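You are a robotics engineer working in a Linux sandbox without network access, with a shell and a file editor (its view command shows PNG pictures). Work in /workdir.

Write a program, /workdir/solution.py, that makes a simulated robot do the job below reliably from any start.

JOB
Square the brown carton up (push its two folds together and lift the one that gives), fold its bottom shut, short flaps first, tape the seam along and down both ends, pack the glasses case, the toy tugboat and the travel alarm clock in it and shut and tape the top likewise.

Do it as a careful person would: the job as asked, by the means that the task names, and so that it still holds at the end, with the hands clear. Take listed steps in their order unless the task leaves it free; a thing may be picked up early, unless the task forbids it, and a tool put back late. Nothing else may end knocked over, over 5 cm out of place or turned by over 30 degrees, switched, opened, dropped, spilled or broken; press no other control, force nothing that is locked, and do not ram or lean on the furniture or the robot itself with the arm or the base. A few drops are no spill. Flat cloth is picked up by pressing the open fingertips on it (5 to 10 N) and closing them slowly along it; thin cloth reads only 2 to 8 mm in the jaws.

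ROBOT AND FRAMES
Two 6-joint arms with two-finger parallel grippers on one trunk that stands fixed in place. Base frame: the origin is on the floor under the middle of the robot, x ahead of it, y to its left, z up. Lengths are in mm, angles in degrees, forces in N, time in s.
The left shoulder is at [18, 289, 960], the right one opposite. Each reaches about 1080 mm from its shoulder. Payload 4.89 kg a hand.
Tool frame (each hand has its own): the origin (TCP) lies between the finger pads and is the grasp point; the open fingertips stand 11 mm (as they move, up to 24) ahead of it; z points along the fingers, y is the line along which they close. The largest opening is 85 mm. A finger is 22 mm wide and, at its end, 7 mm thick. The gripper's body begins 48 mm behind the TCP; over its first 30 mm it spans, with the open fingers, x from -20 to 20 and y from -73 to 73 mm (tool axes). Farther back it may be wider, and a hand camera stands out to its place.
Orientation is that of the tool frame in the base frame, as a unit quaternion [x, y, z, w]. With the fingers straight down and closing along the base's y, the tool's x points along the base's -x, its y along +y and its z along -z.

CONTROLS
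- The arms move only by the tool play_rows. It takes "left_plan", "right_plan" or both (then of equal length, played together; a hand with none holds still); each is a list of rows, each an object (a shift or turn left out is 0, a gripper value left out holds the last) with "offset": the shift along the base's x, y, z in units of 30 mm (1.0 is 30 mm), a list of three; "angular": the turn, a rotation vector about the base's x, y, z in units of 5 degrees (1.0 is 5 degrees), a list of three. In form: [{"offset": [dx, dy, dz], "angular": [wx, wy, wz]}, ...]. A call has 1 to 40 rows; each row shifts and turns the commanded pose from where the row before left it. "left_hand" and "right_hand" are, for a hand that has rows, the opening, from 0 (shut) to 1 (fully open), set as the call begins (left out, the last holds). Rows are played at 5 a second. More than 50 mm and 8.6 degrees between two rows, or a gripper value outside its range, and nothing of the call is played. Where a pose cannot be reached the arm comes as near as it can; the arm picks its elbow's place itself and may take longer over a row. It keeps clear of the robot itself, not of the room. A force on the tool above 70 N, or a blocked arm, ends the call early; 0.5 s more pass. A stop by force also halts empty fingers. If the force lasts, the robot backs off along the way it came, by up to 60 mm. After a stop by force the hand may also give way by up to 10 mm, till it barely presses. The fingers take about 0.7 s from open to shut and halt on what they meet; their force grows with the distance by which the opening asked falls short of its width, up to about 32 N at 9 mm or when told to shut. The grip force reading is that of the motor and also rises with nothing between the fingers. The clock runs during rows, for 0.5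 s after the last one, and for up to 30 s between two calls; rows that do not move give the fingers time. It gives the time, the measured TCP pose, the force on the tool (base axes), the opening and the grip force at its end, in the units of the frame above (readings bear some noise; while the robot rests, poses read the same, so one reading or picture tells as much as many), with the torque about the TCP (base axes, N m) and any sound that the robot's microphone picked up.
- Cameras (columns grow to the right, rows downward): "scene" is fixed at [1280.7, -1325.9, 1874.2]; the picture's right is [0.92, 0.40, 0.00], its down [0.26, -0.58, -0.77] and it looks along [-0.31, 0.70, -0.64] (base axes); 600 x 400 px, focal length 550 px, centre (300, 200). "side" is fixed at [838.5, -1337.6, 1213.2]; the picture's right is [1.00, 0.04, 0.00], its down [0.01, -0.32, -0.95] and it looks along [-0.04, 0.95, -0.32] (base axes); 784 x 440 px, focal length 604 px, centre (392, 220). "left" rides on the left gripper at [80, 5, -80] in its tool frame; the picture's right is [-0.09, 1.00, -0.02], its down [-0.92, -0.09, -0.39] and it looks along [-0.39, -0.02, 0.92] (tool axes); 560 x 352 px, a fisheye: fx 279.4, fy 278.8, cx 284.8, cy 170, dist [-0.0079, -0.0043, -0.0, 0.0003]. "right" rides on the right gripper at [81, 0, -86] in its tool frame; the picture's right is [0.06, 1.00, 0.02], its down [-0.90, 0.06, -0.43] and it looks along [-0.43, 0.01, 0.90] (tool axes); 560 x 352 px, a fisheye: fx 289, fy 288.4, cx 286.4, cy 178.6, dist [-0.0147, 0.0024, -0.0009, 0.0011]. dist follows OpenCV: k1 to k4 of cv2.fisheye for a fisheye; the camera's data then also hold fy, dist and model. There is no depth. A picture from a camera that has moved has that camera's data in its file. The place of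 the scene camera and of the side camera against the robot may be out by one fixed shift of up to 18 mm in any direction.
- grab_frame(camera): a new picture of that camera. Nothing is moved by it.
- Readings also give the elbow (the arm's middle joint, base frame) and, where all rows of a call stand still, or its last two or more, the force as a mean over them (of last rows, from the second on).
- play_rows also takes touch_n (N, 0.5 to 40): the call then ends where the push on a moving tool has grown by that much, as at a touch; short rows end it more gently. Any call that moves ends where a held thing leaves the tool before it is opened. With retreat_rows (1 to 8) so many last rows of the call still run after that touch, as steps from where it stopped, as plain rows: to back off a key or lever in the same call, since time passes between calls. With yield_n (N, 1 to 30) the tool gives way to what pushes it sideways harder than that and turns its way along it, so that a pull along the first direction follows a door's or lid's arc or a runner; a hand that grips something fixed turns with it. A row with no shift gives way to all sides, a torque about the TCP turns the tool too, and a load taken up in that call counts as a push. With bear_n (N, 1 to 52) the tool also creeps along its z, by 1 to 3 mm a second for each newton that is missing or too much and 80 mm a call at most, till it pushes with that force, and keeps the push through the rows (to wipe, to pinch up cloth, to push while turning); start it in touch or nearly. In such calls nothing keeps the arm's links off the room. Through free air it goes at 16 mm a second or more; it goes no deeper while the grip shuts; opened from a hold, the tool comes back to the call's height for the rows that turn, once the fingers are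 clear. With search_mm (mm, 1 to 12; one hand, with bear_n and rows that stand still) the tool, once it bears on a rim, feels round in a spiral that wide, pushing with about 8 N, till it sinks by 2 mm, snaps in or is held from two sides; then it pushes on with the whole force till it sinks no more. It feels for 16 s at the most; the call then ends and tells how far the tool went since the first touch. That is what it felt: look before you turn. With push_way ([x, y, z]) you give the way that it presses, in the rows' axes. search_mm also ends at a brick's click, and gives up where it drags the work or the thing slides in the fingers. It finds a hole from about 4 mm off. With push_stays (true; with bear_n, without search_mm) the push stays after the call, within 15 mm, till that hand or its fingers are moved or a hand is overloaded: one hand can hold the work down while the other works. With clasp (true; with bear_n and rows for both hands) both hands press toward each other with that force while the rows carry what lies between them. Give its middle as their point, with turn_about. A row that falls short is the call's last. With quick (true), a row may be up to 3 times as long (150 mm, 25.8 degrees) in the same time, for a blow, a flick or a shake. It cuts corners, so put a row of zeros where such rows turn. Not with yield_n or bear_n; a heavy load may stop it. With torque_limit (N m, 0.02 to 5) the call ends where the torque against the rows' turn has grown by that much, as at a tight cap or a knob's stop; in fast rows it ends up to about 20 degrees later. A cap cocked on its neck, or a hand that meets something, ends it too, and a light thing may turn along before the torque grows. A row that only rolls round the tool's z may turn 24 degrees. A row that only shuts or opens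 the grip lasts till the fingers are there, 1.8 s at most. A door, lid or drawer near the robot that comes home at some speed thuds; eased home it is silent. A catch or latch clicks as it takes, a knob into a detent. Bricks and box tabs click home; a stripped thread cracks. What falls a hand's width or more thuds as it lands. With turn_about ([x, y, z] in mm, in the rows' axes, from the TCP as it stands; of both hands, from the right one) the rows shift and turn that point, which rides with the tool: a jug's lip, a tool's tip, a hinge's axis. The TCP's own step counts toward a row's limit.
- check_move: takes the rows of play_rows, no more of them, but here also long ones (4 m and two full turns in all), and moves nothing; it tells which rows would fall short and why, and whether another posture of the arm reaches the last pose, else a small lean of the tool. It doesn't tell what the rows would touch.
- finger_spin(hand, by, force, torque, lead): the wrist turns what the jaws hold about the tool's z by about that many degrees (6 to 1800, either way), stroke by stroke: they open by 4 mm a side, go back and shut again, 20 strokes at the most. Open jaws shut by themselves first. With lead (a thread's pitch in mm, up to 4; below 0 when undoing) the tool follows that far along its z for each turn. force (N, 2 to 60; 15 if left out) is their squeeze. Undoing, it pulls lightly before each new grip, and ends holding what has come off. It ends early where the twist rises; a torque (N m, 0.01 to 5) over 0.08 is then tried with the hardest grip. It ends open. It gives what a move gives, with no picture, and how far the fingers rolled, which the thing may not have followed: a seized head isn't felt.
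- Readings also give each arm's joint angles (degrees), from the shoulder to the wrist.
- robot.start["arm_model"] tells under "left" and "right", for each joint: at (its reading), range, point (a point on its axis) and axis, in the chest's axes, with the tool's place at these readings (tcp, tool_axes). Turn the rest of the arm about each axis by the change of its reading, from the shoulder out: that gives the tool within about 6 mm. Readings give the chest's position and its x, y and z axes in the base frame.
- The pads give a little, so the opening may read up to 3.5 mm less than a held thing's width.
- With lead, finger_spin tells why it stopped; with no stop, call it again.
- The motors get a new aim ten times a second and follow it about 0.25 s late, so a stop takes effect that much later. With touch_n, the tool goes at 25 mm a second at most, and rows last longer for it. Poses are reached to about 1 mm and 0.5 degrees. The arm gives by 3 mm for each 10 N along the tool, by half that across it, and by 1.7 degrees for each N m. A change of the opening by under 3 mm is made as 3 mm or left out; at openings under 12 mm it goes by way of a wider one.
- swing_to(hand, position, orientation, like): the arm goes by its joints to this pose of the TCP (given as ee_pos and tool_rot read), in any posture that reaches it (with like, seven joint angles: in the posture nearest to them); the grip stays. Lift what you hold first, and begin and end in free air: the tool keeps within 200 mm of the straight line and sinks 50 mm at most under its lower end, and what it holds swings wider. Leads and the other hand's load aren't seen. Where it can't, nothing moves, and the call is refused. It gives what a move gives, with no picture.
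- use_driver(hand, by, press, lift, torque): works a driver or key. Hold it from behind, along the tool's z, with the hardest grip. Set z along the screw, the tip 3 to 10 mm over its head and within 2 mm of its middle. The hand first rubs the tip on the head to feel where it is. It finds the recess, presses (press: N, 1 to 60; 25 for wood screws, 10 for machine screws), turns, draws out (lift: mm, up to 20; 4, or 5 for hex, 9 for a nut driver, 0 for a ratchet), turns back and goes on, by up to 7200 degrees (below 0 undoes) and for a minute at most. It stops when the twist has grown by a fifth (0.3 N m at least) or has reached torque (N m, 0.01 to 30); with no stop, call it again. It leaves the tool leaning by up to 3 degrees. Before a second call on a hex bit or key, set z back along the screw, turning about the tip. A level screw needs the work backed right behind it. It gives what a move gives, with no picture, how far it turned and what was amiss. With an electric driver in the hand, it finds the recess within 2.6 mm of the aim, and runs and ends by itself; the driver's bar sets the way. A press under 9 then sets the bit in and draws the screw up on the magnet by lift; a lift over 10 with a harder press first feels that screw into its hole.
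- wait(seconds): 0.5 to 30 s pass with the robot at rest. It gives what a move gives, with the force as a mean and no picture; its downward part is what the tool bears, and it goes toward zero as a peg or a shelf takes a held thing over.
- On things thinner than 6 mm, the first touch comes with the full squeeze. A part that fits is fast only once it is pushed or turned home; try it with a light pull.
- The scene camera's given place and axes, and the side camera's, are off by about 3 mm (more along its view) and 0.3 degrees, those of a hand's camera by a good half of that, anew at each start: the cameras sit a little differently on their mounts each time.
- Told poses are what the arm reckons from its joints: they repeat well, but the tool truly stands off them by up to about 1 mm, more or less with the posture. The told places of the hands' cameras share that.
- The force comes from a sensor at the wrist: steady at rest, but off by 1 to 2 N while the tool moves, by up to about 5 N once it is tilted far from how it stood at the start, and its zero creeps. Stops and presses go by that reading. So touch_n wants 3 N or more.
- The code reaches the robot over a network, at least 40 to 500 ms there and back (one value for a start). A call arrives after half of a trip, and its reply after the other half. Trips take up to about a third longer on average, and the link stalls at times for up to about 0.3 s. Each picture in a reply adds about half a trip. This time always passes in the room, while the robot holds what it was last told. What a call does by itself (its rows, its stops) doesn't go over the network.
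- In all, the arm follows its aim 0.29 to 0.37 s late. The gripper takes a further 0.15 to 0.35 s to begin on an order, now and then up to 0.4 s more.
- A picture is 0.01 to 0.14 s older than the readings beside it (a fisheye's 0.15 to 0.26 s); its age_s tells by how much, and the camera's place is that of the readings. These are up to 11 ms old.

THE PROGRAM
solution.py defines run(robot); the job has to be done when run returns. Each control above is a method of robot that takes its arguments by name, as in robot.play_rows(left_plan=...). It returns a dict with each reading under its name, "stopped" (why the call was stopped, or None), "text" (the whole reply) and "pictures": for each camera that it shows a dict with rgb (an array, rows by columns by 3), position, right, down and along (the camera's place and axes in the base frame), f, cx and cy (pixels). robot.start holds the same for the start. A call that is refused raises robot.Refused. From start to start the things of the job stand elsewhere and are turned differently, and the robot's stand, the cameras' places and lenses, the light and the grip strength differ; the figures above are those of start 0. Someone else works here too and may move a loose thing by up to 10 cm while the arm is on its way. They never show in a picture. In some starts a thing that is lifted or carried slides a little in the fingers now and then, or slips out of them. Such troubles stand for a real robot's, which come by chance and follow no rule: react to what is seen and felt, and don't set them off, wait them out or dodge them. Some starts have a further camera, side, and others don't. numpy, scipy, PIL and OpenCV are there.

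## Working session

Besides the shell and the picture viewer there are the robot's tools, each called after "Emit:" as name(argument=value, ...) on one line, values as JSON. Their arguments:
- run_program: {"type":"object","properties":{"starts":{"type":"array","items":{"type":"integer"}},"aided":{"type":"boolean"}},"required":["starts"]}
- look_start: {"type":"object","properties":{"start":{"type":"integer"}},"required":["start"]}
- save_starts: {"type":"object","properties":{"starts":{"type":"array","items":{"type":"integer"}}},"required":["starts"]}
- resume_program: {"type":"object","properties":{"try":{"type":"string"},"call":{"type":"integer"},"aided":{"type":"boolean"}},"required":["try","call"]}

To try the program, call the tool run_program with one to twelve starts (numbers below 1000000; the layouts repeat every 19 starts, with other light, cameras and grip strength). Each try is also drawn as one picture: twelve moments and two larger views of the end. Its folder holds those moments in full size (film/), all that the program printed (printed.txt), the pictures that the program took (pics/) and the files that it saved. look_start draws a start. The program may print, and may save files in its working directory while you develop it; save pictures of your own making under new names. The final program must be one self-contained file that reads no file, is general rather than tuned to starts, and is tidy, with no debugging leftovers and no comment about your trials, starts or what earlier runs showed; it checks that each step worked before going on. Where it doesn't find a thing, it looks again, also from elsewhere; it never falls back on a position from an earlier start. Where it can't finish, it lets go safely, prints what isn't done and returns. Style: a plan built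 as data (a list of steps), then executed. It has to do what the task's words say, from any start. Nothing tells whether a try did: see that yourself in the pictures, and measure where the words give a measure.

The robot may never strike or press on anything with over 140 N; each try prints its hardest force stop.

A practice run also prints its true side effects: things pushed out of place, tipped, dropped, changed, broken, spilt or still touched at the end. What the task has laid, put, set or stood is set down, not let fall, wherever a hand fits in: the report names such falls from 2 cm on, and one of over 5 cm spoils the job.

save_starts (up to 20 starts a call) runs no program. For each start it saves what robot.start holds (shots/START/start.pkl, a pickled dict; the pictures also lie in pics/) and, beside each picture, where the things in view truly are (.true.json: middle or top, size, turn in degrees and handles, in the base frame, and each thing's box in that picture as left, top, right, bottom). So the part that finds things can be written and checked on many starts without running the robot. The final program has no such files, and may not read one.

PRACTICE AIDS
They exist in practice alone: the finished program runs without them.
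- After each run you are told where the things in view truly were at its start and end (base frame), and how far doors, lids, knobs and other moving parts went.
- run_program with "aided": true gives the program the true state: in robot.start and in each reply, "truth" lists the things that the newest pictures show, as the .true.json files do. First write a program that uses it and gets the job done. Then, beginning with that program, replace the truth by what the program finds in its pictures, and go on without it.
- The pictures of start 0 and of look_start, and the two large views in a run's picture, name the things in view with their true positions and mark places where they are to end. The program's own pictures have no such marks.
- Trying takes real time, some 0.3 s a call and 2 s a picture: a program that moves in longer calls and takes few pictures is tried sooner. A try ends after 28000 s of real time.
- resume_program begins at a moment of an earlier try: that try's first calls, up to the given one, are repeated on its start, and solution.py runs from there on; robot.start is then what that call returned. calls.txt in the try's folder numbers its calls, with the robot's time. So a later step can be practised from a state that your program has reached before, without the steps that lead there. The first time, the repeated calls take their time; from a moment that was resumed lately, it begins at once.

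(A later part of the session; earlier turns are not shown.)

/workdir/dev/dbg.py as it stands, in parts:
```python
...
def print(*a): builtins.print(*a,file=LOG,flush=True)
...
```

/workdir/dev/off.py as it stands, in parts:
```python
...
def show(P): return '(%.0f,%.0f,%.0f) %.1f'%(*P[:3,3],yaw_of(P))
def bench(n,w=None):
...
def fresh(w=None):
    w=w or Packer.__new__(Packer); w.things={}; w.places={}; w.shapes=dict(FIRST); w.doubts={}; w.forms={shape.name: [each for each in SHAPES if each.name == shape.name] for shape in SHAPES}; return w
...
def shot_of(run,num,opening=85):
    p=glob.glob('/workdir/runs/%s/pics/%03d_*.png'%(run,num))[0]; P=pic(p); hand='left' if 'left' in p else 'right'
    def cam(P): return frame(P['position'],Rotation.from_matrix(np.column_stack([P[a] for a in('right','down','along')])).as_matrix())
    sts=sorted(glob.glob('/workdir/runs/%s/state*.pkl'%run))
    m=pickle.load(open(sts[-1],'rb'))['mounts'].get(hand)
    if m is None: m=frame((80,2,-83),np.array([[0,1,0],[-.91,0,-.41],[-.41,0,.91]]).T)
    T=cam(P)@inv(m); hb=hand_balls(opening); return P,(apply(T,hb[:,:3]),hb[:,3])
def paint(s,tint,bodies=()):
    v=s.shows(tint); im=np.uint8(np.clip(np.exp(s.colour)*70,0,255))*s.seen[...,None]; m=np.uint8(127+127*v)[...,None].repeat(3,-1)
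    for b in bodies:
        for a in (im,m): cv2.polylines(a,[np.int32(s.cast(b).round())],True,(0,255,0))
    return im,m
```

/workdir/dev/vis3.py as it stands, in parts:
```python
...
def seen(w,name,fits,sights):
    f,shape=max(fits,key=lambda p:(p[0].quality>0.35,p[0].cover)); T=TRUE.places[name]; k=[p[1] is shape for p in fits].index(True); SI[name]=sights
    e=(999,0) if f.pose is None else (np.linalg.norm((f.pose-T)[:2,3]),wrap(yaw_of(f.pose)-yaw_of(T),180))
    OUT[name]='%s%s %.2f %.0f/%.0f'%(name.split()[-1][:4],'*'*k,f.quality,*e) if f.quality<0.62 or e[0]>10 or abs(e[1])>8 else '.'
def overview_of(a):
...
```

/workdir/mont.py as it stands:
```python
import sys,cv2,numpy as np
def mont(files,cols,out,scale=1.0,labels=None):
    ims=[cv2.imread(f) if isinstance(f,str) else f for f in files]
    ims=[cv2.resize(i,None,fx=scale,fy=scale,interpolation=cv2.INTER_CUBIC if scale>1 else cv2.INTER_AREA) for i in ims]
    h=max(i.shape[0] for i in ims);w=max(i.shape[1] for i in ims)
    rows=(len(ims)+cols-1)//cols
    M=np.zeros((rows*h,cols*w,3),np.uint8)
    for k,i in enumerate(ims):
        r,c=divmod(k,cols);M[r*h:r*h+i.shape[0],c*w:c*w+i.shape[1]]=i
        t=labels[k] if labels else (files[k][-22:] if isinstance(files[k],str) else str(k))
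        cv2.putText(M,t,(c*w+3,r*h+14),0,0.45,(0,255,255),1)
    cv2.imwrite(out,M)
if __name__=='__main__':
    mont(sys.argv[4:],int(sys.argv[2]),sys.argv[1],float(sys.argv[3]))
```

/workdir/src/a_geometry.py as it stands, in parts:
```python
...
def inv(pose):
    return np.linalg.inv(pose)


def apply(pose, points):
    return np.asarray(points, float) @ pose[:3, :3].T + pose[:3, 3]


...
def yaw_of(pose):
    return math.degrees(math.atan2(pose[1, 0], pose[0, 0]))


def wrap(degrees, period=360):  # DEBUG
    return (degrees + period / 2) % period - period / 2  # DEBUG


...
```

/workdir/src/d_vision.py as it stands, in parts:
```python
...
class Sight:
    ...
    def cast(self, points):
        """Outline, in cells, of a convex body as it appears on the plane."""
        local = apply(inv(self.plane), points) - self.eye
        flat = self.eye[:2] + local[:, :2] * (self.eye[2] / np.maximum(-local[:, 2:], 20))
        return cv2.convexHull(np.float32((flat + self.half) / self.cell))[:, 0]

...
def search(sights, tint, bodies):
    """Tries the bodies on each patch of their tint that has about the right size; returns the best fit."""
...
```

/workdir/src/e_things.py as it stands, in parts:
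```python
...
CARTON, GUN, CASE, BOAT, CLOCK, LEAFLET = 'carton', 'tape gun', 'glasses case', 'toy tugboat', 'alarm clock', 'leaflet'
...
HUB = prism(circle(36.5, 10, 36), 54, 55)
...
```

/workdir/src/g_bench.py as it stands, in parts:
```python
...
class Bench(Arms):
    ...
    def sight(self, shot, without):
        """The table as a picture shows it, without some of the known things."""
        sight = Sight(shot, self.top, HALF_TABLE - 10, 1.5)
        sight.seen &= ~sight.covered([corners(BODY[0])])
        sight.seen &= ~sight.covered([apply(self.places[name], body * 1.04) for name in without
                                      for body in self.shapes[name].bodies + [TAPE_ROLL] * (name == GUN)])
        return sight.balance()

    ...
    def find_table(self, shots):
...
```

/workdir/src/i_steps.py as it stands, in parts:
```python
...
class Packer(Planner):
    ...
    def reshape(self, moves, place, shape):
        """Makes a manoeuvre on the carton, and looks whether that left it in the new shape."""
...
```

Emit:
run_program(starts=[212,213,214,215,216,217,218,219,220,221,222,223])

```text
start 212: the program ran to its end; ended at 1751 s after 596 calls; force stops 0; side effects: none; picture: runs/059_start212/film.png
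truly, at the start (base frame, mm): brown carton middle [846.0, -347.0, 715.0], turned -61.0 degrees; glasses case middle [855.0, -114.0, 729.0], turned 55.0 degrees; brown carton inside top [809.0, -367.0, 791.0], turned -61.0 degrees; toy tugboat middle [682.0, -221.0, 735.0], turned 66.0 degrees; travel alarm clock middle [609.0, -111.0, 740.0], turned -102.0 degrees; brown carton left bottom flap middle [757.0, -355.0, 721.0], turned to 0.0 degrees (shut 90.0, open 0.0); brown carton front bottom flap middle [770.0, -388.0, 715.0], turned to 0.0 degrees (shut 90.0, open 0.0)
truly, at the end (base frame, mm): brown carton middle [630.0, -50.0, 763.0], turned -35.0 degrees; glasses case middle [542.0, -133.0, 736.0], turned -38.0 degrees; brown carton inside top [586.0, -113.0, 721.0], turned -35.0 degrees; toy tugboat middle [596.0, -79.0, 741.0], turned 146.0 degrees; travel alarm clock middle [654.0, -162.0, 747.0], turned -125.0 degrees
truly, parts that move: brown carton left bottom flap turns from 90 (shut) to 0 (open) degrees: 0 at the start, -0.1 to 121.6 on the way, 89.7 at the end; brown carton front bottom flap turns from 90 (shut) to 0 (open) degrees: 0 at the start, 0 to 90.3 on the way, 90 at the end; brown carton left top flap turns from 90 (shut) to 0 (open) degrees: 0 at the start, -0.1 to 121.7 on the way, 89.9 at the end; brown carton left wall turns from 90 (shut) to 0 (open) degrees: 2 at the start, 2 to 135 on the way, 89.9 at the end; brown carton front top flap turns from 90 (shut) to 0 (open) degrees: 0 at the start, 0 to 90.3 on the way, 90.2 at the end; brown carton back top flap turns from 90 (shut) to 0 (open) degrees: 0 at the start, 0 to 90.3 on the way, 90.2 at the end; brown carton back wall turns from 90 (shut) to 0 (open) degrees: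 178 at the start, 45 to 178 on the way, 90.1 at the end; brown carton right top flap turns from 90 (shut) to 0 (open) degrees: -0 at the start, -0 to 124.3 on the way, 89.9 at the end
Could not put aside what is in the way: stopped in row 5 (left hand): the held thing left the tool.
Could not put aside what is in the way: stopped in row 6 (right hand): the held thing left the tool.
Could not tape the bottom: stopped in row 12 (right hand): the held thing left the tool.
The carton is packed, shut and taped.

start 213: the program ran to its end; ended at 1316 s after 439 calls; force stops 0; side effects: none; picture: runs/059_start213/film.png
truly, at the start (base frame, mm): brown carton middle [577.0, -6.0, 718.0], turned -94.0 degrees; glasses case middle [895.0, 138.0, 732.0], turned -50.0 degrees; brown carton inside top [535.0, -3.0, 794.0], turned -94.0 degrees; toy tugboat middle [861.0, 45.0, 738.0], turned 64.0 degrees; travel alarm clock middle [800.0, 132.0, 743.0], turned -133.0 degrees; brown carton back wall middle [566.0, -155.0, 727.0], turned to 178.0 degrees (shut 90.0, open 0.0); brown carton back top flap middle [652.0, -161.0, 727.0], turned to 0.0 degrees (shut 90.0, open 0.0); brown carton back bottom flap middle [480.0, -149.0, 727.0], turned to 0.0 degrees (shut 90.0, open 0.0); leaflet middle [807.0, -292.0, 848.0], turned -126.0 degrees; brown carton right bottom flap middle [481.0, -184.0, 720.0], turned to -0.0 degrees (shut 90.0, open 0.0); brown carton front top flap middle [663.0, -12.0, 718.0], turned to 0.0 degrees (shut 90.0, open 0.0); brown carton left wall middle [579.0, 29.0, 724.0], turned to 2.0 degrees (shut 90.0, open 0.0); brown carton left top flap middle [661.0, 23.0, 724.0], turned to 0.0 degrees (shut 90.0, open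 0.0); brown carton front bottom flap middle [490.0, 0.0, 718.0], turned to 0.0 degrees (shut 90.0, open 0.0); brown carton left bottom flap middle [497.0, 35.0, 724.0], turned to 0.0 degrees (shut 90.0, open 0.0); red tape gun middle [358.0, -361.0, 745.0], turned -52.0 degrees
truly, at the end (base frame, mm): brown carton middle [558.0, -64.0, 766.0], turned -55.0 degrees; glasses case middle [446.0, -105.0, 739.0], turned 121.0 degrees; brown carton inside top [496.0, -108.0, 724.0], turned -55.0 degrees; toy tugboat middle [517.0, -77.0, 744.0], turned 126.0 degrees; travel alarm clock middle [549.0, -179.0, 750.0], turned -145.0 degrees
truly, parts that move: brown carton back wall turns from 90 (shut) to 0 (open) degrees: 178 at the start, 45 to 178 on the way, 90.3 at the end; brown carton back top flap turns from 90 (shut) to 0 (open) degrees: 0 at the start, 0 to 90.3 on the way, 90.2 at the end; brown carton back bottom flap turns from 90 (shut) to 0 (open) degrees: 0 at the start, 0 to 90.3 on the way, 90 at the end; brown carton right bottom flap turns from 90 (shut) to 0 (open) degrees: -0 at the start, -0 to 123 on the way, 89.7 at the end; brown carton front top flap turns from 90 (shut) to 0 (open) degrees: 0 at the start, 0 to 90.3 on the way, 90.3 at the end; brown carton left wall turns from 90 (shut) to 0 (open) degrees: 2 at the start, 2 to 135 on the way, 89.7 at the end; brown carton left top flap turns from 90 (shut) to 0 (open) degrees: 0 at the start, 0 to 125.8 on the way, 89.9 at the end; brown carton front bottom flap turns from 90 (shut) to 0 (open) degrees: 0 at the start, 0 to 90.3 on the way, 90 at the end
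Could not pack the alarm clock: the alarm clock has moved.
The carton is packed, shut and taped.

start 214: the program ran to its end; ended at 1582 s after 526 calls; force stops 0; side effects: none; picture: runs/059_start214/film.png
truly, at the start (base frame, mm): brown carton middle [765.0, -326.0, 722.0], turned -45.0 degrees; glasses case middle [689.0, 46.0, 736.0], turned 155.0 degrees; brown carton inside top [735.0, -356.0, 799.0], turned -45.0 degrees; toy tugboat middle [511.0, -53.0, 742.0], turned 53.0 degrees; travel alarm clock middle [576.0, -163.0, 747.0], turned 131.0 degrees; brown carton left bottom flap middle [682.0, -360.0, 728.0], turned to 0.0 degrees (shut 90.0, open 0.0); brown carton front bottom flap middle [704.0, -387.0, 722.0], turned to 0.0 degrees (shut 90.0, open 0.0); brown carton back bottom flap middle [811.0, -493.0, 731.0], turned to 0.0 degrees (shut 90.0, open 0.0); brown carton left wall middle [740.0, -301.0, 728.0], turned to 2.0 degrees (shut 90.0, open 0.0)
truly, at the end (base frame, mm): brown carton middle [602.0, -12.0, 770.0], turned -34.0 degrees; glasses case middle [515.0, -93.0, 743.0], turned 144.0 degrees; toy tugboat middle [564.0, -38.0, 748.0], turned -32.0 degrees; travel alarm clock middle [628.0, -126.0, 754.0], turned 55.0 degrees
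truly, parts that move: brown carton left bottom flap turns from 90 (shut) to 0 (open) degrees: 0 at the start, -0.1 to 123.1 on the way, 89.7 at the end; brown carton front bottom flap turns from 90 (shut) to 0 (open) degrees: 0 at the start, 0 to 90.3 on the way, 90 at the end; brown carton back bottom flap turns from 90 (shut) to 0 (open) degrees: 0 at the start, 0 to 90.3 on the way, 90 at the end; brown carton left wall turns from 90 (shut) to 0 (open) degrees: 2 at the start, 2 to 135 on the way, 89.9 at the end; brown carton left top flap turns from 90 (shut) to 0 (open) degrees: 0 at the start, -0.1 to 124.9 on the way, 89.9 at the end; brown carton front top flap turns from 90 (shut) to 0 (open) degrees: 0 at the start, 0 to 90.3 on the way, 90.2 at the end; brown carton back wall turns from 90 (shut) to 0 (open) degrees: 178 at the start, 45 to 178 on the way, 90.1 at the end; brown carton back top flap turns from 90 (shut) to 0 (open) degrees: 0 at the start, -0.1 to 90.3 on the way, 90.2 at the end
Could not put aside what is in the way: stopped in row 9 (left hand): the held thing left the tool.
Could not put aside what is in the way: the alarm clock has moved.
The carton is packed, shut and taped.

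start 215: the program ran to its end; ended at 1593 s after 554 calls; force stops 0; side effects: none; picture: runs/059_start215/film.png
truly, at the start (base frame, mm): brown carton middle [768.0, -248.0, 712.0], turned -34.0 degrees; glasses case middle [659.0, 38.0, 726.0], turned 44.0 degrees; brown carton inside top [745.0, -283.0, 789.0], turned -34.0 degrees; toy tugboat middle [703.0, -63.0, 732.0], turned 179.0 degrees; travel alarm clock middle [539.0, -96.0, 737.0], turned -84.0 degrees; brown carton left bottom flap middle [693.0, -297.0, 718.0], turned to 0.0 degrees (shut 90.0, open 0.0); brown carton front bottom flap middle [720.0, -319.0, 712.0], turned to 0.0 degrees (shut 90.0, open 0.0); brown carton back bottom flap middle [845.0, -403.0, 721.0], turned to 0.0 degrees (shut 90.0, open 0.0); brown carton left wall middle [739.0, -228.0, 718.0], turned to 2.0 degrees (shut 90.0, open 0.0); brown carton back wall middle [893.0, -331.0, 721.0], turned to 178.0 degrees (shut 90.0, open 0.0)
truly, at the end (base frame, mm): brown carton middle [675.0, -11.0, 760.0], turned -50.0 degrees; glasses case middle [572.0, -68.0, 733.0], turned -52.0 degrees; brown carton inside top [615.0, -59.0, 718.0], turned -50.0 degrees; toy tugboat middle [634.0, -24.0, 738.0], turned -49.0 degrees; travel alarm clock middle [676.0, -125.0, 744.0], turned -139.0 degrees
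truly, parts that move: brown carton left bottom flap turns from 90 (shut) to 0 (open) degrees: 0 at the start, -0.1 to 123.7 on the way, 89.7 at the end; brown carton front bottom flap turns from 90 (shut) to 0 (open) degrees: 0 at the start, 0 to 90.3 on the way, 90 at the end; brown carton back bottom flap turns from 90 (shut) to 0 (open) degrees: 0 at the start, 0 to 90.3 on the way, 90 at the end; brown carton left wall turns from 90 (shut) to 0 (open) degrees: 2 at the start, 2 to 135 on the way, 89.7 at the end; brown carton back wall turns from 90 (shut) to 0 (open) degrees: 178 at the start, 45 to 178 on the way, 90.3 at the end; brown carton left top flap turns from 90 (shut) to 0 (open) degrees: 0 at the start, -0.1 to 124.1 on the way, 89.9 at the end; brown carton front top flap turns from 90 (shut) to 0 (open) degrees: 0 at the start, 0 to 90.2 on the way, 90.2 at the end; brown carton back top flap turns from 90 (shut) to 0 (open) degrees: 0 at the start, 0 to 90.3 on the way, 90.2 at the end
Could not tape the top: the tape was not heard to rip.
Could not tape the top: stopped in row 35 (right hand): the held thing left the tool.
The carton is packed, shut and taped.

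start 216: the program ran to its end; ended at 1147 s after 404 calls; force stops 0; side effects: none; picture: runs/059_start216/film.png
truly, at the start (base frame, mm): brown carton middle [849.0, -256.0, 719.0], turned -50.0 degrees; glasses case middle [608.0, 9.0, 733.0], turned -156.0 degrees; brown carton inside top [817.0, -282.0, 795.0], turned -50.0 degrees; toy tugboat middle [803.0, -33.0, 739.0], turned -137.0 degrees; travel alarm clock middle [674.0, -100.0, 744.0], turned 56.0 degrees; brown carton left bottom flap middle [763.0, -281.0, 725.0], turned to 0.0 degrees (shut 90.0, open 0.0); brown carton front bottom flap middle [783.0, -311.0, 719.0], turned to 0.0 degrees (shut 90.0, open 0.0); brown carton left wall middle [827.0, -229.0, 725.0], turned to 2.0 degrees (shut 90.0, open 0.0); brown carton back bottom flap middle [879.0, -426.0, 728.0], turned to 0.0 degrees (shut 90.0, open 0.0); brown carton right bottom flap middle [904.0, -450.0, 721.0], turned to -0.0 degrees (shut 90.0, open 0.0); brown carton back wall middle [945.0, -371.0, 728.0], turned to 178.0 degrees (shut 90.0, open 0.0)
truly, at the end (base frame, mm): brown carton middle [524.0, -75.0, 841.0], turned -44.0 degrees; glasses case middle [676.0, 189.0, 733.0], turned 135.0 degrees; brown carton inside top [578.0, -20.0, 883.0], turned -44.0 degrees; toy tugboat middle [837.0, 51.0, 739.0], turned -165.0 degrees; travel alarm clock middle [997.0, -126.0, 744.0], turned 90.0 degrees; brown carton back bottom flap middle [614.0, 17.0, 917.0], turned to 43.1 degrees (shut 90.0, open 0.0); brown carton left bottom flap middle [525.0, 32.0, 888.0], turned to 86.2 degrees (shut 90.0, open 0.0); brown carton front bottom flap middle [542.0, -56.0, 917.0], turned to 41.7 degrees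 (shut 90.0, open 0.0); brown carton left wall middle [498.0, 58.0, 841.0], turned to 89.8 degrees (shut 90.0, open 0.0)
truly, parts that move: brown carton left bottom flap turns from 90 (shut) to 0 (open) degrees: 0 at the start, -0.1 to 122.7 on the way, 86.2 at the end; brown carton front bottom flap turns from 90 (shut) to 0 (open) degrees: 0 at the start, 0 to 75.4 on the way, 41.7 at the end; brown carton left wall turns from 90 (shut) to 0 (open) degrees: 2 at the start, 2 to 135 on the way, 89.8 at the end; brown carton back bottom flap turns from 90 (shut) to 0 (open) degrees: 0 at the start, 0 to 76.9 on the way, 43.1 at the end; brown carton right bottom flap turns from 90 (shut) to 0 (open) degrees: -0 at the start, -0.1 to 121.5 on the way, 86.4 at the end; brown carton back wall turns from 90 (shut) to 0 (open) degrees: 178 at the start, 45 to 178 on the way, 90.2 at the end; brown carton left top flap turns from 90 (shut) to 0 (open) degrees: 0 at the start, -0.1 to 0 on the way, -0.1 at the end; brown carton front top flap turns from 90 (shut) to 0 (open) degrees: 0 at the start, -0.2 to 0.5 on the way, 0.5 at the end
Could not put aside what is in the way: something is in the way of the left hand.
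Could not tape the bottom: the right hand does not hold what it should.
Could not tape the bottom: the right hand does not hold what it should.
Could not tape the bottom: the right hand does not hold what it should.
Could not tape the bottom: the right hand does not hold what it should.
Could not tape the bottom: the right hand does not hold what it should.
Could not tape the bottom: the right hand does not hold what it should.
Could not tape the bottom: the right hand does not hold what it should.
Could not tape the bottom: the right hand does not hold what it should.
Not done: tape the bottom; lay the carton on its side; stand it on its bottom; pack the glasses case; pack the toy tugboat; pack the alarm clock; fold the short top flaps; fold the first long top flap; fold the second long top flap; tape the top.

start 217: the program ran to its end; ended at 2097 s after 767 calls; force stops 0; side effects: none; picture: runs/059_start217/film.png
truly, at the start (base frame, mm): brown carton middle [840.0, -325.0, 718.0], turned -56.0 degrees; glasses case middle [692.0, -242.0, 733.0], turned -129.0 degrees; brown carton inside top [805.0, -349.0, 795.0], turned -56.0 degrees; toy tugboat middle [720.0, -53.0, 739.0], turned 131.0 degrees; travel alarm clock middle [843.0, -151.0, 744.0], turned 12.0 degrees; brown carton left bottom flap middle [752.0, -342.0, 725.0], turned to 0.0 degrees (shut 90.0, open 0.0); brown carton front bottom flap middle [769.0, -374.0, 718.0], turned to 0.0 degrees (shut 90.0, open 0.0); brown carton back bottom flap middle [853.0, -498.0, 727.0], turned to 0.0 degrees (shut 90.0, open 0.0)
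truly, at the end (base frame, mm): brown carton middle [700.0, -27.0, 767.0], turned -51.0 degrees; glasses case middle [594.0, -80.0, 740.0], turned -53.0 degrees; brown carton inside top [641.0, -76.0, 724.0], turned -51.0 degrees; toy tugboat middle [661.0, -43.0, 744.0], turned 131.0 degrees; travel alarm clock middle [693.0, -140.0, 751.0], turned -141.0 degrees
truly, parts that move: brown carton left bottom flap turns from 90 (shut) to 0 (open) degrees: 0 at the start, -0.1 to 123.4 on the way, 89.7 at the end; brown carton front bottom flap turns from 90 (shut) to 0 (open) degrees: 0 at the start, 0 to 90.3 on the way, 90 at the end; brown carton back bottom flap turns from 90 (shut) to 0 (open) degrees: 0 at the start, 0 to 90.3 on the way, 90 at the end; brown carton left top flap turns from 90 (shut) to 0 (open) degrees: 0 at the start, -0.1 to 122.5 on the way, 86.3 at the end; brown carton left wall turns from 90 (shut) to 0 (open) degrees: 2 at the start, 2 to 135 on the way, 89.8 at the end; brown carton front top flap turns from 90 (shut) to 0 (open) degrees: 0 at the start, 0 to 76.1 on the way, 42.1 at the end; brown carton back wall turns from 90 (shut) to 0 (open) degrees: 178 at the start, 45 to 178 on the way, 90.2 at the end; brown carton back top flap turns from 90 (shut) to 0 (open) degrees: 0 at the start, -0.1 to 75.8 on the way, 42.7 at the end
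Could not tape the bottom: the tape does not hold the seam and both ends.
Could not tape the bottom: stopped in row 22 (right hand): the held thing left the tool.
Could not pack the toy tugboat: stopped in row 6 (left hand): the held thing left the tool.
Could not tape the top: the tape gun is not to be seen as it should be.
Could not tape the top: the tape gun is not to be seen as it should be.
Could not tape the top: the tape gun is not to be seen as it should be.
Could not tape the top: the tape gun is not to be seen as it should be.
Could not tape the top: the tape gun is not to be seen as it should be.
Could not tape the top: the tape gun is not to be seen as it should be.
Could not tape the top: the tape gun is not to be seen as it should be.
Could not tape the top: the tape gun is not to be seen as it should be.
Not done: tape the top.

start 218: the program ran to its end; ended at 1480 s after 513 calls; force stops 0; side effects: none; picture: runs/059_start218/film.png
truly, at the start (base frame, mm): brown carton middle [725.0, -188.0, 713.0], turned -17.0 degrees; glasses case middle [758.0, 84.0, 727.0], turned -45.0 degrees; brown carton inside top [712.0, -228.0, 790.0], turned -17.0 degrees; toy tugboat middle [643.0, 39.0, 733.0], turned 132.0 degrees; travel alarm clock middle [588.0, -27.0, 738.0], turned 1.0 degrees; brown carton left bottom flap middle [667.0, -256.0, 720.0], turned to 0.0 degrees (shut 90.0, open 0.0); brown carton front bottom flap middle [699.0, -270.0, 713.0], turned to 0.0 degrees (shut 90.0, open 0.0); brown carton back bottom flap middle [842.0, -315.0, 722.0], turned to 0.0 degrees (shut 90.0, open 0.0); brown carton left wall middle [692.0, -177.0, 720.0], turned to 2.0 degrees (shut 90.0, open 0.0); brown carton right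 bottom flap middle [877.0, -322.0, 716.0], turned to -0.0 degrees (shut 90.0, open 0.0)
truly, at the end (base frame, mm): brown carton middle [643.0, 20.0, 761.0], turned -45.0 degrees; glasses case middle [544.0, -43.0, 735.0], turned 133.0 degrees; brown carton inside top [588.0, -34.0, 719.0], turned -45.0 degrees; toy tugboat middle [605.0, 3.0, 739.0], turned 137.0 degrees; travel alarm clock middle [654.0, -93.0, 746.0], turned -135.0 degrees
truly, parts that move: brown carton left bottom flap turns from 90 (shut) to 0 (open) degrees: 0 at the start, -0.1 to 123.7 on the way, 89.7 at the end; brown carton front bottom flap turns from 90 (shut) to 0 (open) degrees: 0 at the start, 0 to 90.3 on the way, 90 at the end; brown carton back bottom flap turns from 90 (shut) to 0 (open) degrees: 0 at the start, 0 to 90.2 on the way, 90 at the end; brown carton left wall turns from 90 (shut) to 0 (open) degrees: 2 at the start, 2 to 135 on the way, 89.8 at the end; brown carton right bottom flap turns from 90 (shut) to 0 (open) degrees: -0 at the start, -0.1 to 123.6 on the way, 89.7 at the end; brown carton left top flap turns from 90 (shut) to 0 (open) degrees: 0 at the start, -0.1 to 125.7 on the way, 89.9 at the end; brown carton front top flap turns from 90 (shut) to 0 (open) degrees: 0 at the start, 0 to 90.3 on the way, 90.3 at the end; brown carton back top flap turns from 90 (shut) to 0 (open) degrees: 0 at the start, 0 to 90.3 on the way, 90.2 at the end
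The carton is packed, shut and taped.

start 219: the program ran to its end; ended at 1655 s after 514 calls; force stops 0; side effects: none; picture: runs/059_start219/film.png
truly, at the start (base frame, mm): brown carton middle [806.0, -244.0, 719.0], turned -24.0 degrees; glasses case middle [734.0, 91.0, 734.0], turned 164.0 degrees; brown carton inside top [789.0, -283.0, 796.0], turned -24.0 degrees; toy tugboat middle [560.0, -31.0, 740.0], turned -27.0 degrees; travel alarm clock middle [640.0, -160.0, 745.0], turned 4.0 degrees; brown carton left bottom flap middle [740.0, -305.0, 726.0], turned to 0.0 degrees (shut 90.0, open 0.0); brown carton front bottom flap middle [771.0, -323.0, 719.0], turned to 0.0 degrees (shut 90.0, open 0.0); brown carton left wall middle [774.0, -230.0, 726.0], turned to 2.0 degrees (shut 90.0, open 0.0); brown carton left top flap middle [807.0, -155.0, 726.0], turned to 0.0 degrees (shut 90.0, open 0.0); brown carton front top flap middle [841.0, -166.0, 719.0], turned to 0.0 degrees (shut 90.0, open 0.0); brown carton back bottom flap middle [908.0, -384.0, 728.0], turned to 0.0 degrees (shut 90.0, open 0.0)
truly, at the end (base frame, mm): brown carton middle [658.0, 38.0, 768.0], turned -45.0 degrees; glasses case middle [559.0, -25.0, 741.0], turned 133.0 degrees; toy tugboat middle [618.0, 21.0, 746.0], turned 137.0 degrees; travel alarm clock middle [663.0, -72.0, 752.0], turned -135.0 degrees
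truly, parts that move: brown carton left bottom flap turns from 90 (shut) to 0 (open) degrees: 0 at the start, -0.1 to 123.8 on the way, 89.7 at the end; brown carton front bottom flap turns from 90 (shut) to 0 (open) degrees: 0 at the start, 0 to 90.3 on the way, 90 at the end; brown carton left wall turns from 90 (shut) to 0 (open) degrees: 2 at the start, 2 to 135 on the way, 89.8 at the end; brown carton left top flap turns from 90 (shut) to 0 (open) degrees: 0 at the start, -0.1 to 124.7 on the way, 89.9 at the end; brown carton front top flap turns from 90 (shut) to 0 (open) degrees: 0 at the start, 0 to 90.3 on the way, 90.3 at the end; brown carton back bottom flap turns from 90 (shut) to 0 (open) degrees: 0 at the start, 0 to 90.3 on the way, 90 at the end; brown carton back top flap turns from 90 (shut) to 0 (open) degrees: 0 at the start, 0 to 90.3 on the way, 90.2 at the end; brown carton right top flap turns from 90 (shut) to 0 (open) degrees: -0 at the start, -0 to 123.6 on the way, 90 at the end
Could not tape the top: stopped in row 6 (right hand): the held thing left the tool.
The carton is packed, shut and taped.

start 220: the program ran to its end; ended at 3369 s after 1428 calls; force stops 0; side effects: none; picture: runs/059_start220/film.png
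truly, at the start (base frame, mm): brown carton middle [698.0, 188.0, 721.0], turned -12.0 degrees; glasses case middle [437.0, -26.0, 735.0], turned -9.0 degrees; brown carton inside top [689.0, 147.0, 798.0], turned -12.0 degrees; toy tugboat middle [475.0, 148.0, 741.0], turned 106.0 degrees; travel alarm clock middle [593.0, -22.0, 746.0], turned 133.0 degrees; brown carton left top flap middle [681.0, 276.0, 728.0], turned to 0.0 degrees (shut 90.0, open 0.0); leaflet middle [785.0, 484.0, 852.0], turned -3.0 degrees; brown carton left wall middle [664.0, 195.0, 728.0], turned to 2.0 degrees (shut 90.0, open 0.0); brown carton front top flap middle [716.0, 272.0, 721.0], turned to 0.0 degrees (shut 90.0, open 0.0); brown carton left bottom flap middle [647.0, 114.0, 728.0], turned to 0.0 degrees (shut 90.0, open 0.0); brown carton front bottom flap middle [680.0, 103.0, 721.0], turned to 0.0 degrees (shut 90.0, open 0.0); brown carton back top flap middle [863.0, 241.0, 730.0], turned to 0.0 degrees (shut 90.0, open 0.0); brown carton back bottom flap middle [827.0, 72.0, 730.0], turned to 0.0 degrees (shut 90.0, open 0.0); brown carton back wall middle [845.0, 157.0, 730.0], turned to 178.0 degrees (shut 90.0, open 0.0); brown carton right bottom flap middle [862.0, 69.0, 724.0], turned to -0.0 degrees (shut 90.0, open 0.0)
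truly, at the end (base frame, mm): brown carton middle [557.0, 61.0, 721.0], turned 44.0 degrees; glasses case middle [442.0, 380.0, 735.0], turned -43.0 degrees; brown carton inside top [587.0, 31.0, 798.0], turned 44.0 degrees; toy tugboat middle [302.0, 472.0, 741.0], turned 90.0 degrees; travel alarm clock middle [576.0, 325.0, 734.0], turned 90.0 degrees
truly, parts that move: brown carton left top flap turns from 90 (shut) to 0 (open) degrees: 0 at the start, 0 to 0 on the way, 0 at the end; brown carton left wall turns from 90 (shut) to 0 (open) degrees: 2 at the start, 2 to 2 on the way, 2 at the end; brown carton front top flap turns from 90 (shut) to 0 (open) degrees: 0 at the start, 0 to 0 on the way, 0 at the end; brown carton left bottom flap turns from 90 (shut) to 0 (open) degrees: 0 at the start, 0 to 0 on the way, 0 at the end; brown carton front bottom flap turns from 90 (shut) to 0 (open) degrees: 0 at the start, 0 to 0 on the way, 0 at the end; brown carton back top flap turns from 90 (shut) to 0 (open) degrees: 0 at the start, 0 to 0 on the way, 0 at the end; brown carton back bottom flap turns from 90 (shut) to 0 (open) degrees: 0 at the start, 0 to 0 on the way, 0 at the end; brown carton back wall turns from 90 (shut) to 0 (open) degrees: 178 at the start, 178 to 178 on the way, 178 at the end
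Could not bring the tape gun within reach: the tape gun cannot be taken.
Could not bring the tape gun within reach: the tape gun cannot be taken.
Could not bring the tape gun within reach: the tape gun cannot be taken.
Could not bring the tape gun within reach: the tape gun cannot be taken.
Could not bring the tape gun within reach: the tape gun cannot be taken.
Could not bring the tape gun within reach: the tape gun cannot be taken.
Could not bring the tape gun within reach: stopped in row 6 (left hand): the held thing left the tool.
Could not bring the tape gun within reach: the left hand does not hold what it should.
Not done: bring the tape gun within reach; square the carton up; turn its bottom up; fold the short bottom flaps; fold the first long bottom flap; fold the second long bottom flap; tape the bottom; lay the carton on its side; stand it on its bottom; pack the glasses case; pack the toy tugboat; pack the alarm clock; fold the short top flaps; fold the first long top flap; fold the second long top flap; tape the top.

start 221: the program ran to its end; ended at 1520 s after 476 calls; force stops 0; side effects: none; picture: runs/059_start221/film.png
truly, at the start (base frame, mm): brown carton middle [790.0, -383.0, 720.0], turned -73.0 degrees; glasses case middle [725.0, -138.0, 734.0], turned 63.0 degrees; brown carton inside top [750.0, -396.0, 796.0], turned -73.0 degrees; toy tugboat middle [748.0, 46.0, 740.0], turned -45.0 degrees; travel alarm clock middle [617.0, -247.0, 745.0], turned 178.0 degrees; brown carton left bottom flap middle [701.0, -375.0, 726.0], turned to 0.0 degrees (shut 90.0, open 0.0); brown carton front bottom flap middle [708.0, -409.0, 720.0], turned to 0.0 degrees (shut 90.0, open 0.0); brown carton back bottom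 flap middle [753.0, -552.0, 729.0], turned to 0.0 degrees (shut 90.0, open 0.0)
truly, at the end (base frame, mm): brown carton middle [602.0, -23.0, 768.0], turned -35.0 degrees; glasses case middle [513.0, -102.0, 741.0], turned 143.0 degrees; brown carton inside top [559.0, -86.0, 726.0], turned -35.0 degrees; toy tugboat middle [568.0, -49.0, 746.0], turned 147.0 degrees; travel alarm clock middle [623.0, -130.0, 740.0], turned -124.0 degrees
truly, parts that move: brown carton left bottom flap turns from 90 (shut) to 0 (open) degrees: 0 at the start, -0.1 to 121.2 on the way, 89.7 at the end; brown carton front bottom flap turns from 90 (shut) to 0 (open) degrees: 0 at the start, 0 to 90.3 on the way, 90 at the end; brown carton back bottom flap turns from 90 (shut) to 0 (open) degrees: 0 at the start, 0 to 90.3 on the way, 90 at the end; brown carton left wall turns from 90 (shut) to 0 (open) degrees: 2 at the start, 2 to 135 on the way, 89.9 at the end; brown carton left top flap turns from 90 (shut) to 0 (open) degrees: 0 at the start, 0 to 123.6 on the way, 89.9 at the end; brown carton front top flap turns from 90 (shut) to 0 (open) degrees: 0 at the start, 0 to 90.3 on the way, 90.3 at the end; brown carton back top flap turns from 90 (shut) to 0 (open) degrees: 0 at the start, -0.2 to 90.3 on the way, 90.2 at the end; brown carton back wall turns from 90 (shut) to 0 (open) degrees: 178 at the start, 45 to 178 on the way, 90.1 at the end
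Could not pack the alarm clock: stopped in row 6 (left hand): the held thing left the tool.
The carton is packed, shut and taped.

start 222: the program ran to its end; ended at 1391 s after 490 calls; force stops 0; side effects: none; picture: runs/059_start222/film.png
truly, at the start (base frame, mm): brown carton middle [509.0, -57.0, 713.0], turned -140.0 degrees; glasses case middle [855.0, 132.0, 728.0], turned -32.0 degrees; brown carton inside top [482.0, -25.0, 790.0], turned -140.0 degrees; toy tugboat middle [699.0, 25.0, 734.0], turned 158.0 degrees; travel alarm clock middle [763.0, -65.0, 739.0], turned -102.0 degrees; leaflet middle [800.0, -356.0, 844.0], turned -137.0 degrees; brown carton left top flap middle [589.0, -98.0, 720.0], turned to 0.0 degrees (shut 90.0, open 0.0); brown carton front top flap middle [565.0, -123.0, 713.0], turned to 0.0 degrees (shut 90.0, open 0.0); brown carton back top flap middle [450.0, -220.0, 722.0], turned to 0.0 degrees (shut 90.0, open 0.0); brown carton left wall middle [536.0, -35.0, 720.0], turned to 2.0 degrees (shut 90.0, open 0.0); brown carton back wall middle [395.0, -154.0, 722.0], turned to 178.0 degrees (shut 90.0, open 0.0); brown carton left bottom flap middle [483.0, 28.0, 720.0], turned to 0.0 degrees (shut 90.0, open 0.0)
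truly, at the end (base frame, mm): brown carton middle [634.0, 4.0, 762.0], turned -45.0 degrees; glasses case middle [535.0, -59.0, 735.0], turned -46.0 degrees; brown carton inside top [579.0, -50.0, 719.0], turned -45.0 degrees; toy tugboat middle [594.0, -12.0, 740.0], turned -43.0 degrees; travel alarm clock middle [637.0, -109.0, 746.0], turned -134.0 degrees
truly, parts that move: brown carton left top flap turns from 90 (shut) to 0 (open) degrees: 0 at the start, 0 to 123.7 on the way, 89.9 at the end; brown carton front top flap turns from 90 (shut) to 0 (open) degrees: 0 at the start, 0 to 90.3 on the way, 90.3 at the end; brown carton back top flap turns from 90 (shut) to 0 (open) degrees: 0 at the start, 0 to 90.3 on the way, 90.2 at the end; brown carton left wall turns from 90 (shut) to 0 (open) degrees: 2 at the start, 2 to 134.7 on the way, 89.8 at the end; brown carton back wall turns from 90 (shut) to 0 (open) degrees: 178 at the start, 45.3 to 178 on the way, 90.2 at the end; brown carton left bottom flap turns from 90 (shut) to 0 (open) degrees: 0 at the start, 0 to 122.1 on the way, 89.7 at the end; brown carton front bottom flap turns from 90 (shut) to 0 (open) degrees: 0 at the start, 0 to 90.3 on the way, 90 at the end; brown carton back bottom flap turns from 90 (shut) to 0 (open) degrees: 0 at the start, 0 to 90.3 on the way, 90 at the end
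The carton is packed, shut and taped.

start 223: the program ran to its end; ended at 1523 s after 530 calls; force stops 0; side effects: none; picture: runs/059_start223/film.png
truly, at the start (base frame, mm): brown carton middle [808.0, -401.0, 720.0], turned -27.0 degrees; glasses case middle [745.0, -108.0, 734.0], turned 168.0 degrees; brown carton inside top [789.0, -439.0, 797.0], turned -27.0 degrees; toy tugboat middle [597.0, -177.0, 740.0], turned 80.0 degrees; travel alarm clock middle [499.0, -120.0, 745.0], turned 47.0 degrees; brown carton left bottom flap middle [739.0, -459.0, 727.0], turned to 0.0 degrees (shut 90.0, open 0.0); brown carton front bottom flap middle [769.0, -479.0, 720.0], turned to 0.0 degrees (shut 90.0, open 0.0); brown carton left wall middle [776.0, -386.0, 727.0], turned to 2.0 degrees (shut 90.0, open 0.0)
truly, at the end (base frame, mm): brown carton middle [659.0, -108.0, 768.0], turned -44.0 degrees; glasses case middle [557.0, -173.0, 742.0], turned 134.0 degrees; brown carton inside top [605.0, -163.0, 726.0], turned -44.0 degrees; toy tugboat middle [621.0, -131.0, 746.0], turned 137.0 degrees; travel alarm clock middle [665.0, -221.0, 753.0], turned 45.0 degrees
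truly, parts that move: brown carton left bottom flap turns from 90 (shut) to 0 (open) degrees: 0 at the start, -0.1 to 123.3 on the way, 89.7 at the end; brown carton front bottom flap turns from 90 (shut) to 0 (open) degrees: 0 at the start, 0 to 90.3 on the way, 90 at the end; brown carton left wall turns from 90 (shut) to 0 (open) degrees: 2 at the start, 2 to 135 on the way, 89.8 at the end; brown carton left top flap turns from 90 (shut) to 0 (open) degrees: 0 at the start, -0.1 to 122.1 on the way, 90 at the end; brown carton front top flap turns from 90 (shut) to 0 (open) degrees: 0 at the start, -0.1 to 90.3 on the way, 90.3 at the end; brown carton back top flap turns from 90 (shut) to 0 (open) degrees: 0 at the start, 0 to 90.3 on the way, 90.2 at the end; brown carton back wall turns from 90 (shut) to 0 (open) degrees: 178 at the start, 45 to 178 on the way, 90.2 at the end; brown carton right wall turns from 90 (shut) to 0 (open) degrees: 2 at the start, 2 to 135 on the way, 89.8 at the end
Could not pack the alarm clock: the carton has moved.
The carton is packed, shut and taped.
```

```bash
cd /workdir; for s in 216 217 220; do ls runs/059_start$s/pics/*.png | wc -l; done; ls runs/059_start216/pics/*.png | sed 's/.*\///; s/.png//' | tr '\n' ' '; tail -32 runs/059_start216/calls.txt | cut -c1-160
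```

```text
93
238
320
000_left 000_right 000_scene 000_side 005_left 006_right 008_left 009_right 028_left 032_left 034_left 048_left 050_left 055_left 062_right 064_right 066_right 071_left 074_left 086_left 088_left 093_right 096_right 108_right 110_right 115_right 126_left 128_left 132_right 141_left 144_right 146_left 150_left 152_left 163_left 169_right 171_right 177_right 195_right 197_right 200_left 204_right 206_right 212_right 231_right 235_right 238_right 247_right 251_right 263_right 265_right 271_left 272_right 288_right 294_left 295_right 309_left 313_left 314_right 321_left 335_left 343_left 345_right 349_right 351_right 358_right 360_right 363_right 366_right 372_right 374_right 377_right 379_right 386_right 388_right 391_right 393_right 399_right 401_right 405_right 407_right 413_right 415_right 418_right 420_right 427_right 429_right 432_right 434_right 440_right 442_right 445_right 448_right 373 1057.8 s grab_frame
374 1060.8 s play_rows
375 1062.6 s play_rows
376 1064.3 s play_rows
377 1073.1 s play_rows
378 1077.0 s play_rows
379 1077.1 s grab_frame
380 1081.8 s play_rows
381 1082.0 s grab_frame
382 1088.3 s play_rows
383 1089.5 s wait
384 1089.6 s grab_frame
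385 1094.2 s play_rows
386 1094.3 s grab_frame
387 1097.3 s play_rows
388 1099.0 s play_rows
389 1100.8 s play_rows
390 1109.6 s play_rows
391 1113.4 s play_rows
392 1113.5 s grab_frame
393 1118.3 s play_rows
394 1118.4 s grab_frame
395 1124.8 s play_rows
396 1125.9 s wait
397 1126.0 s grab_frame
398 1130.6 s play_rows
399 1130.7 s grab_frame
400 1133.6 s play_rows
401 1135.4 s play_rows
402 1137.2 s play_rows
403 1145.9 s play_rows
404 1146.9 s play_rows
```

```bash
cd /workdir && P=runs/059_start216/pics; python3 mont.py /tmp/a.png 3 0.8 $P/{132,177,195,197,204,212,231,235,238,247,349,351,358,360,445}_right.png
```

```text
(no output)
```

View /tmp/a.png

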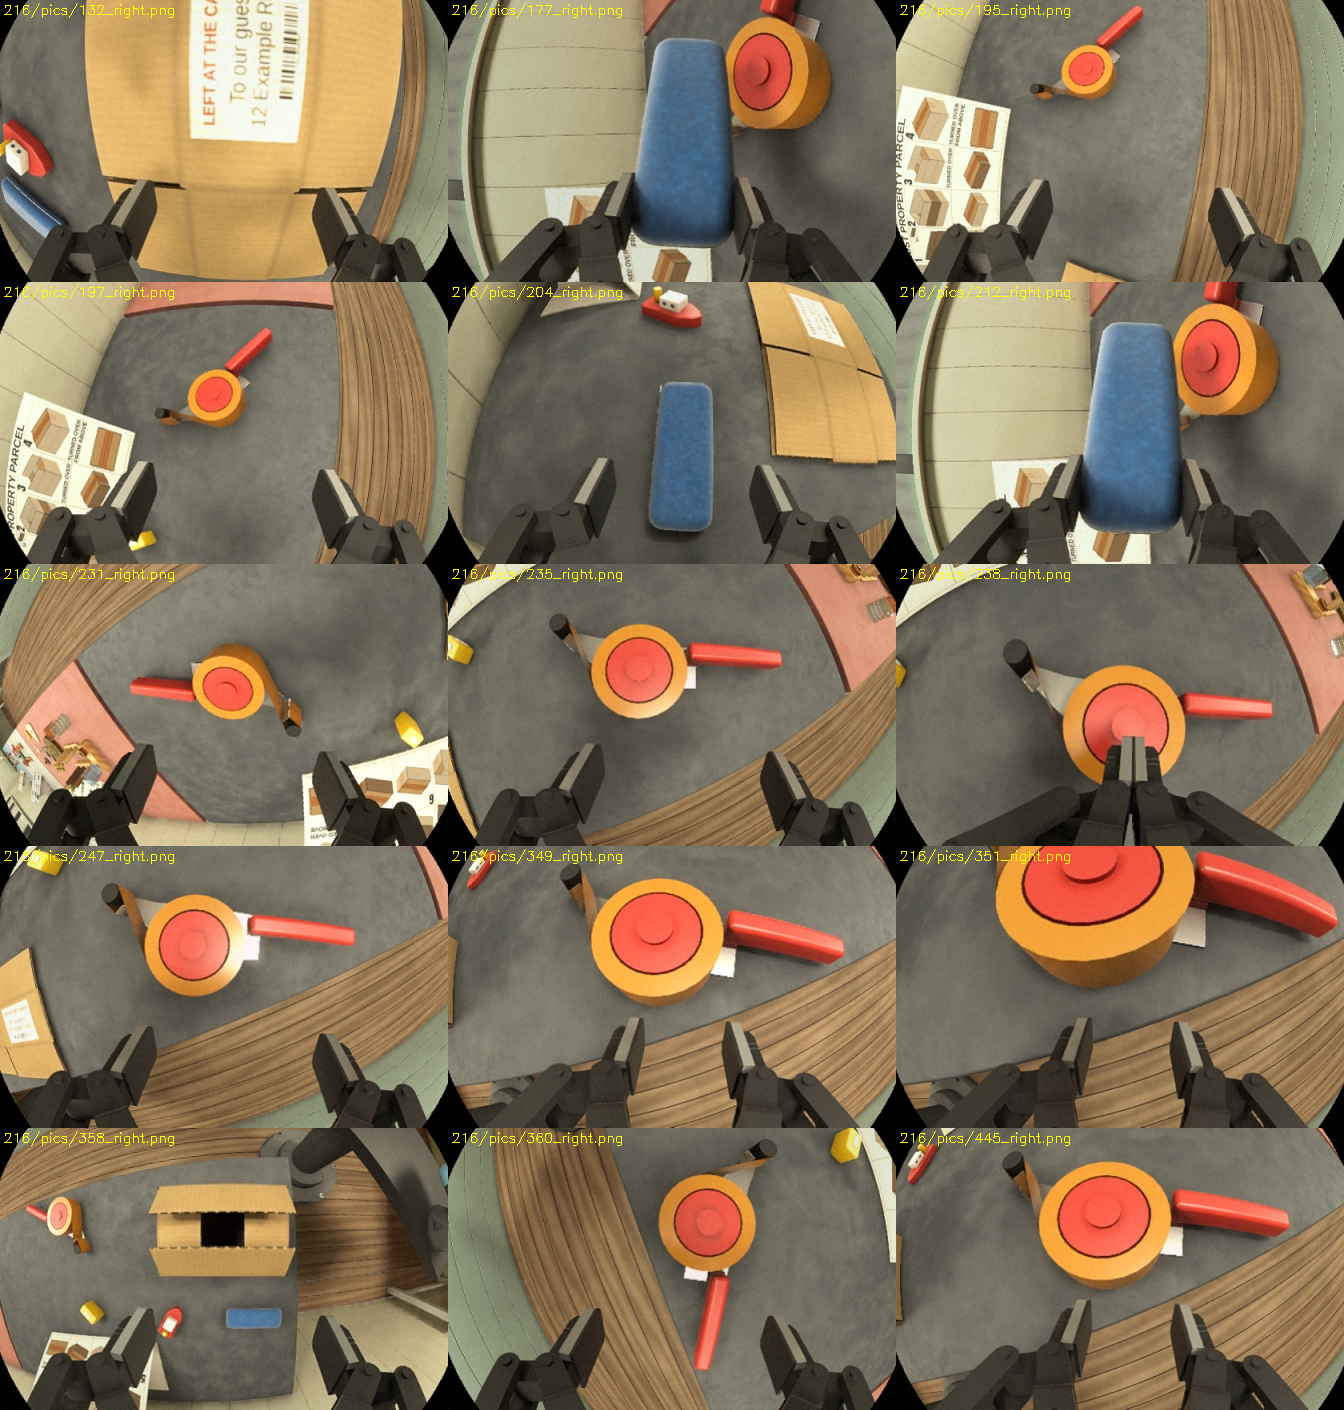

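```bash
cd /workdir && cat > dev/gv.py <<'EOF'
"""gun fit on given pictures of a run: gv.py RUN z num..."""
exec(open('/workdir/dev/vis3.py').read().split("for a in sys.argv")[0])
def world(run,z):
    global TRUE,OUT,SI
    n,shots,_=overview_of(run); TRUE=bench(n); OUT={}; SI={}; w=fresh(); w.table=z; w.find_table(shots)
    d=apply(inv(TRUE.top),w.top[:3,3]); print('T',d[:2],wrap(yaw_of(w.top)-yaw_of(TRUE.top),180)); return w
if __name__=='__main__':
    run=sys.argv[1]; w=world(run,float(sys.argv[2])); ims=[]
    for num in sys.argv[3:]:
        s=w.sight(shot_of(run,int(num)),[]); fs=[(search([s],'red',sh.bodies),sh) for sh in w.forms[GUN]]
        print(num,['%s q%.2f c%.0f'%(show(f.pose) if f.pose is not None else None,f.quality,f.cover) for f,_ in fs]); f,sh=max(fs,key=lambda p:p[0].cover)
        im=np.vstack(paint(s,'red',[apply(f.pose,b) for b in sh.bodies])).reshape(2,*s.seen.shape,3)
        c=np.int32(s.cast(apply(f.pose,HUB)).mean(0)); im=np.pad(im,((0,0),(150,150),(150,150),(0,0)))[:,c[1]:c[1]+300,c[0]:c[0]+300]
        ims.append(np.vstack(im))
    Image.fromarray(np.hstack(ims)).save('/tmp/a.png')
EOF
python3 dev/gv.py 059_start216 717 235 247 345 360
```

```text
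T [ 0.  -2.5] 0.0Traceback (most recent call last):
  File "/workdir/dev/gv.py", line 10, in <module>
    s=w.sight(shot_of(run,int(num)),[]); fs=[(search([s],'red',sh.bodies),sh) for sh in w.forms[GUN]]
              ~~~~~~~^^^^^^^^^^^^^^
  File "<string>", line 53, in shot_of
IndexError: list index out of range
```

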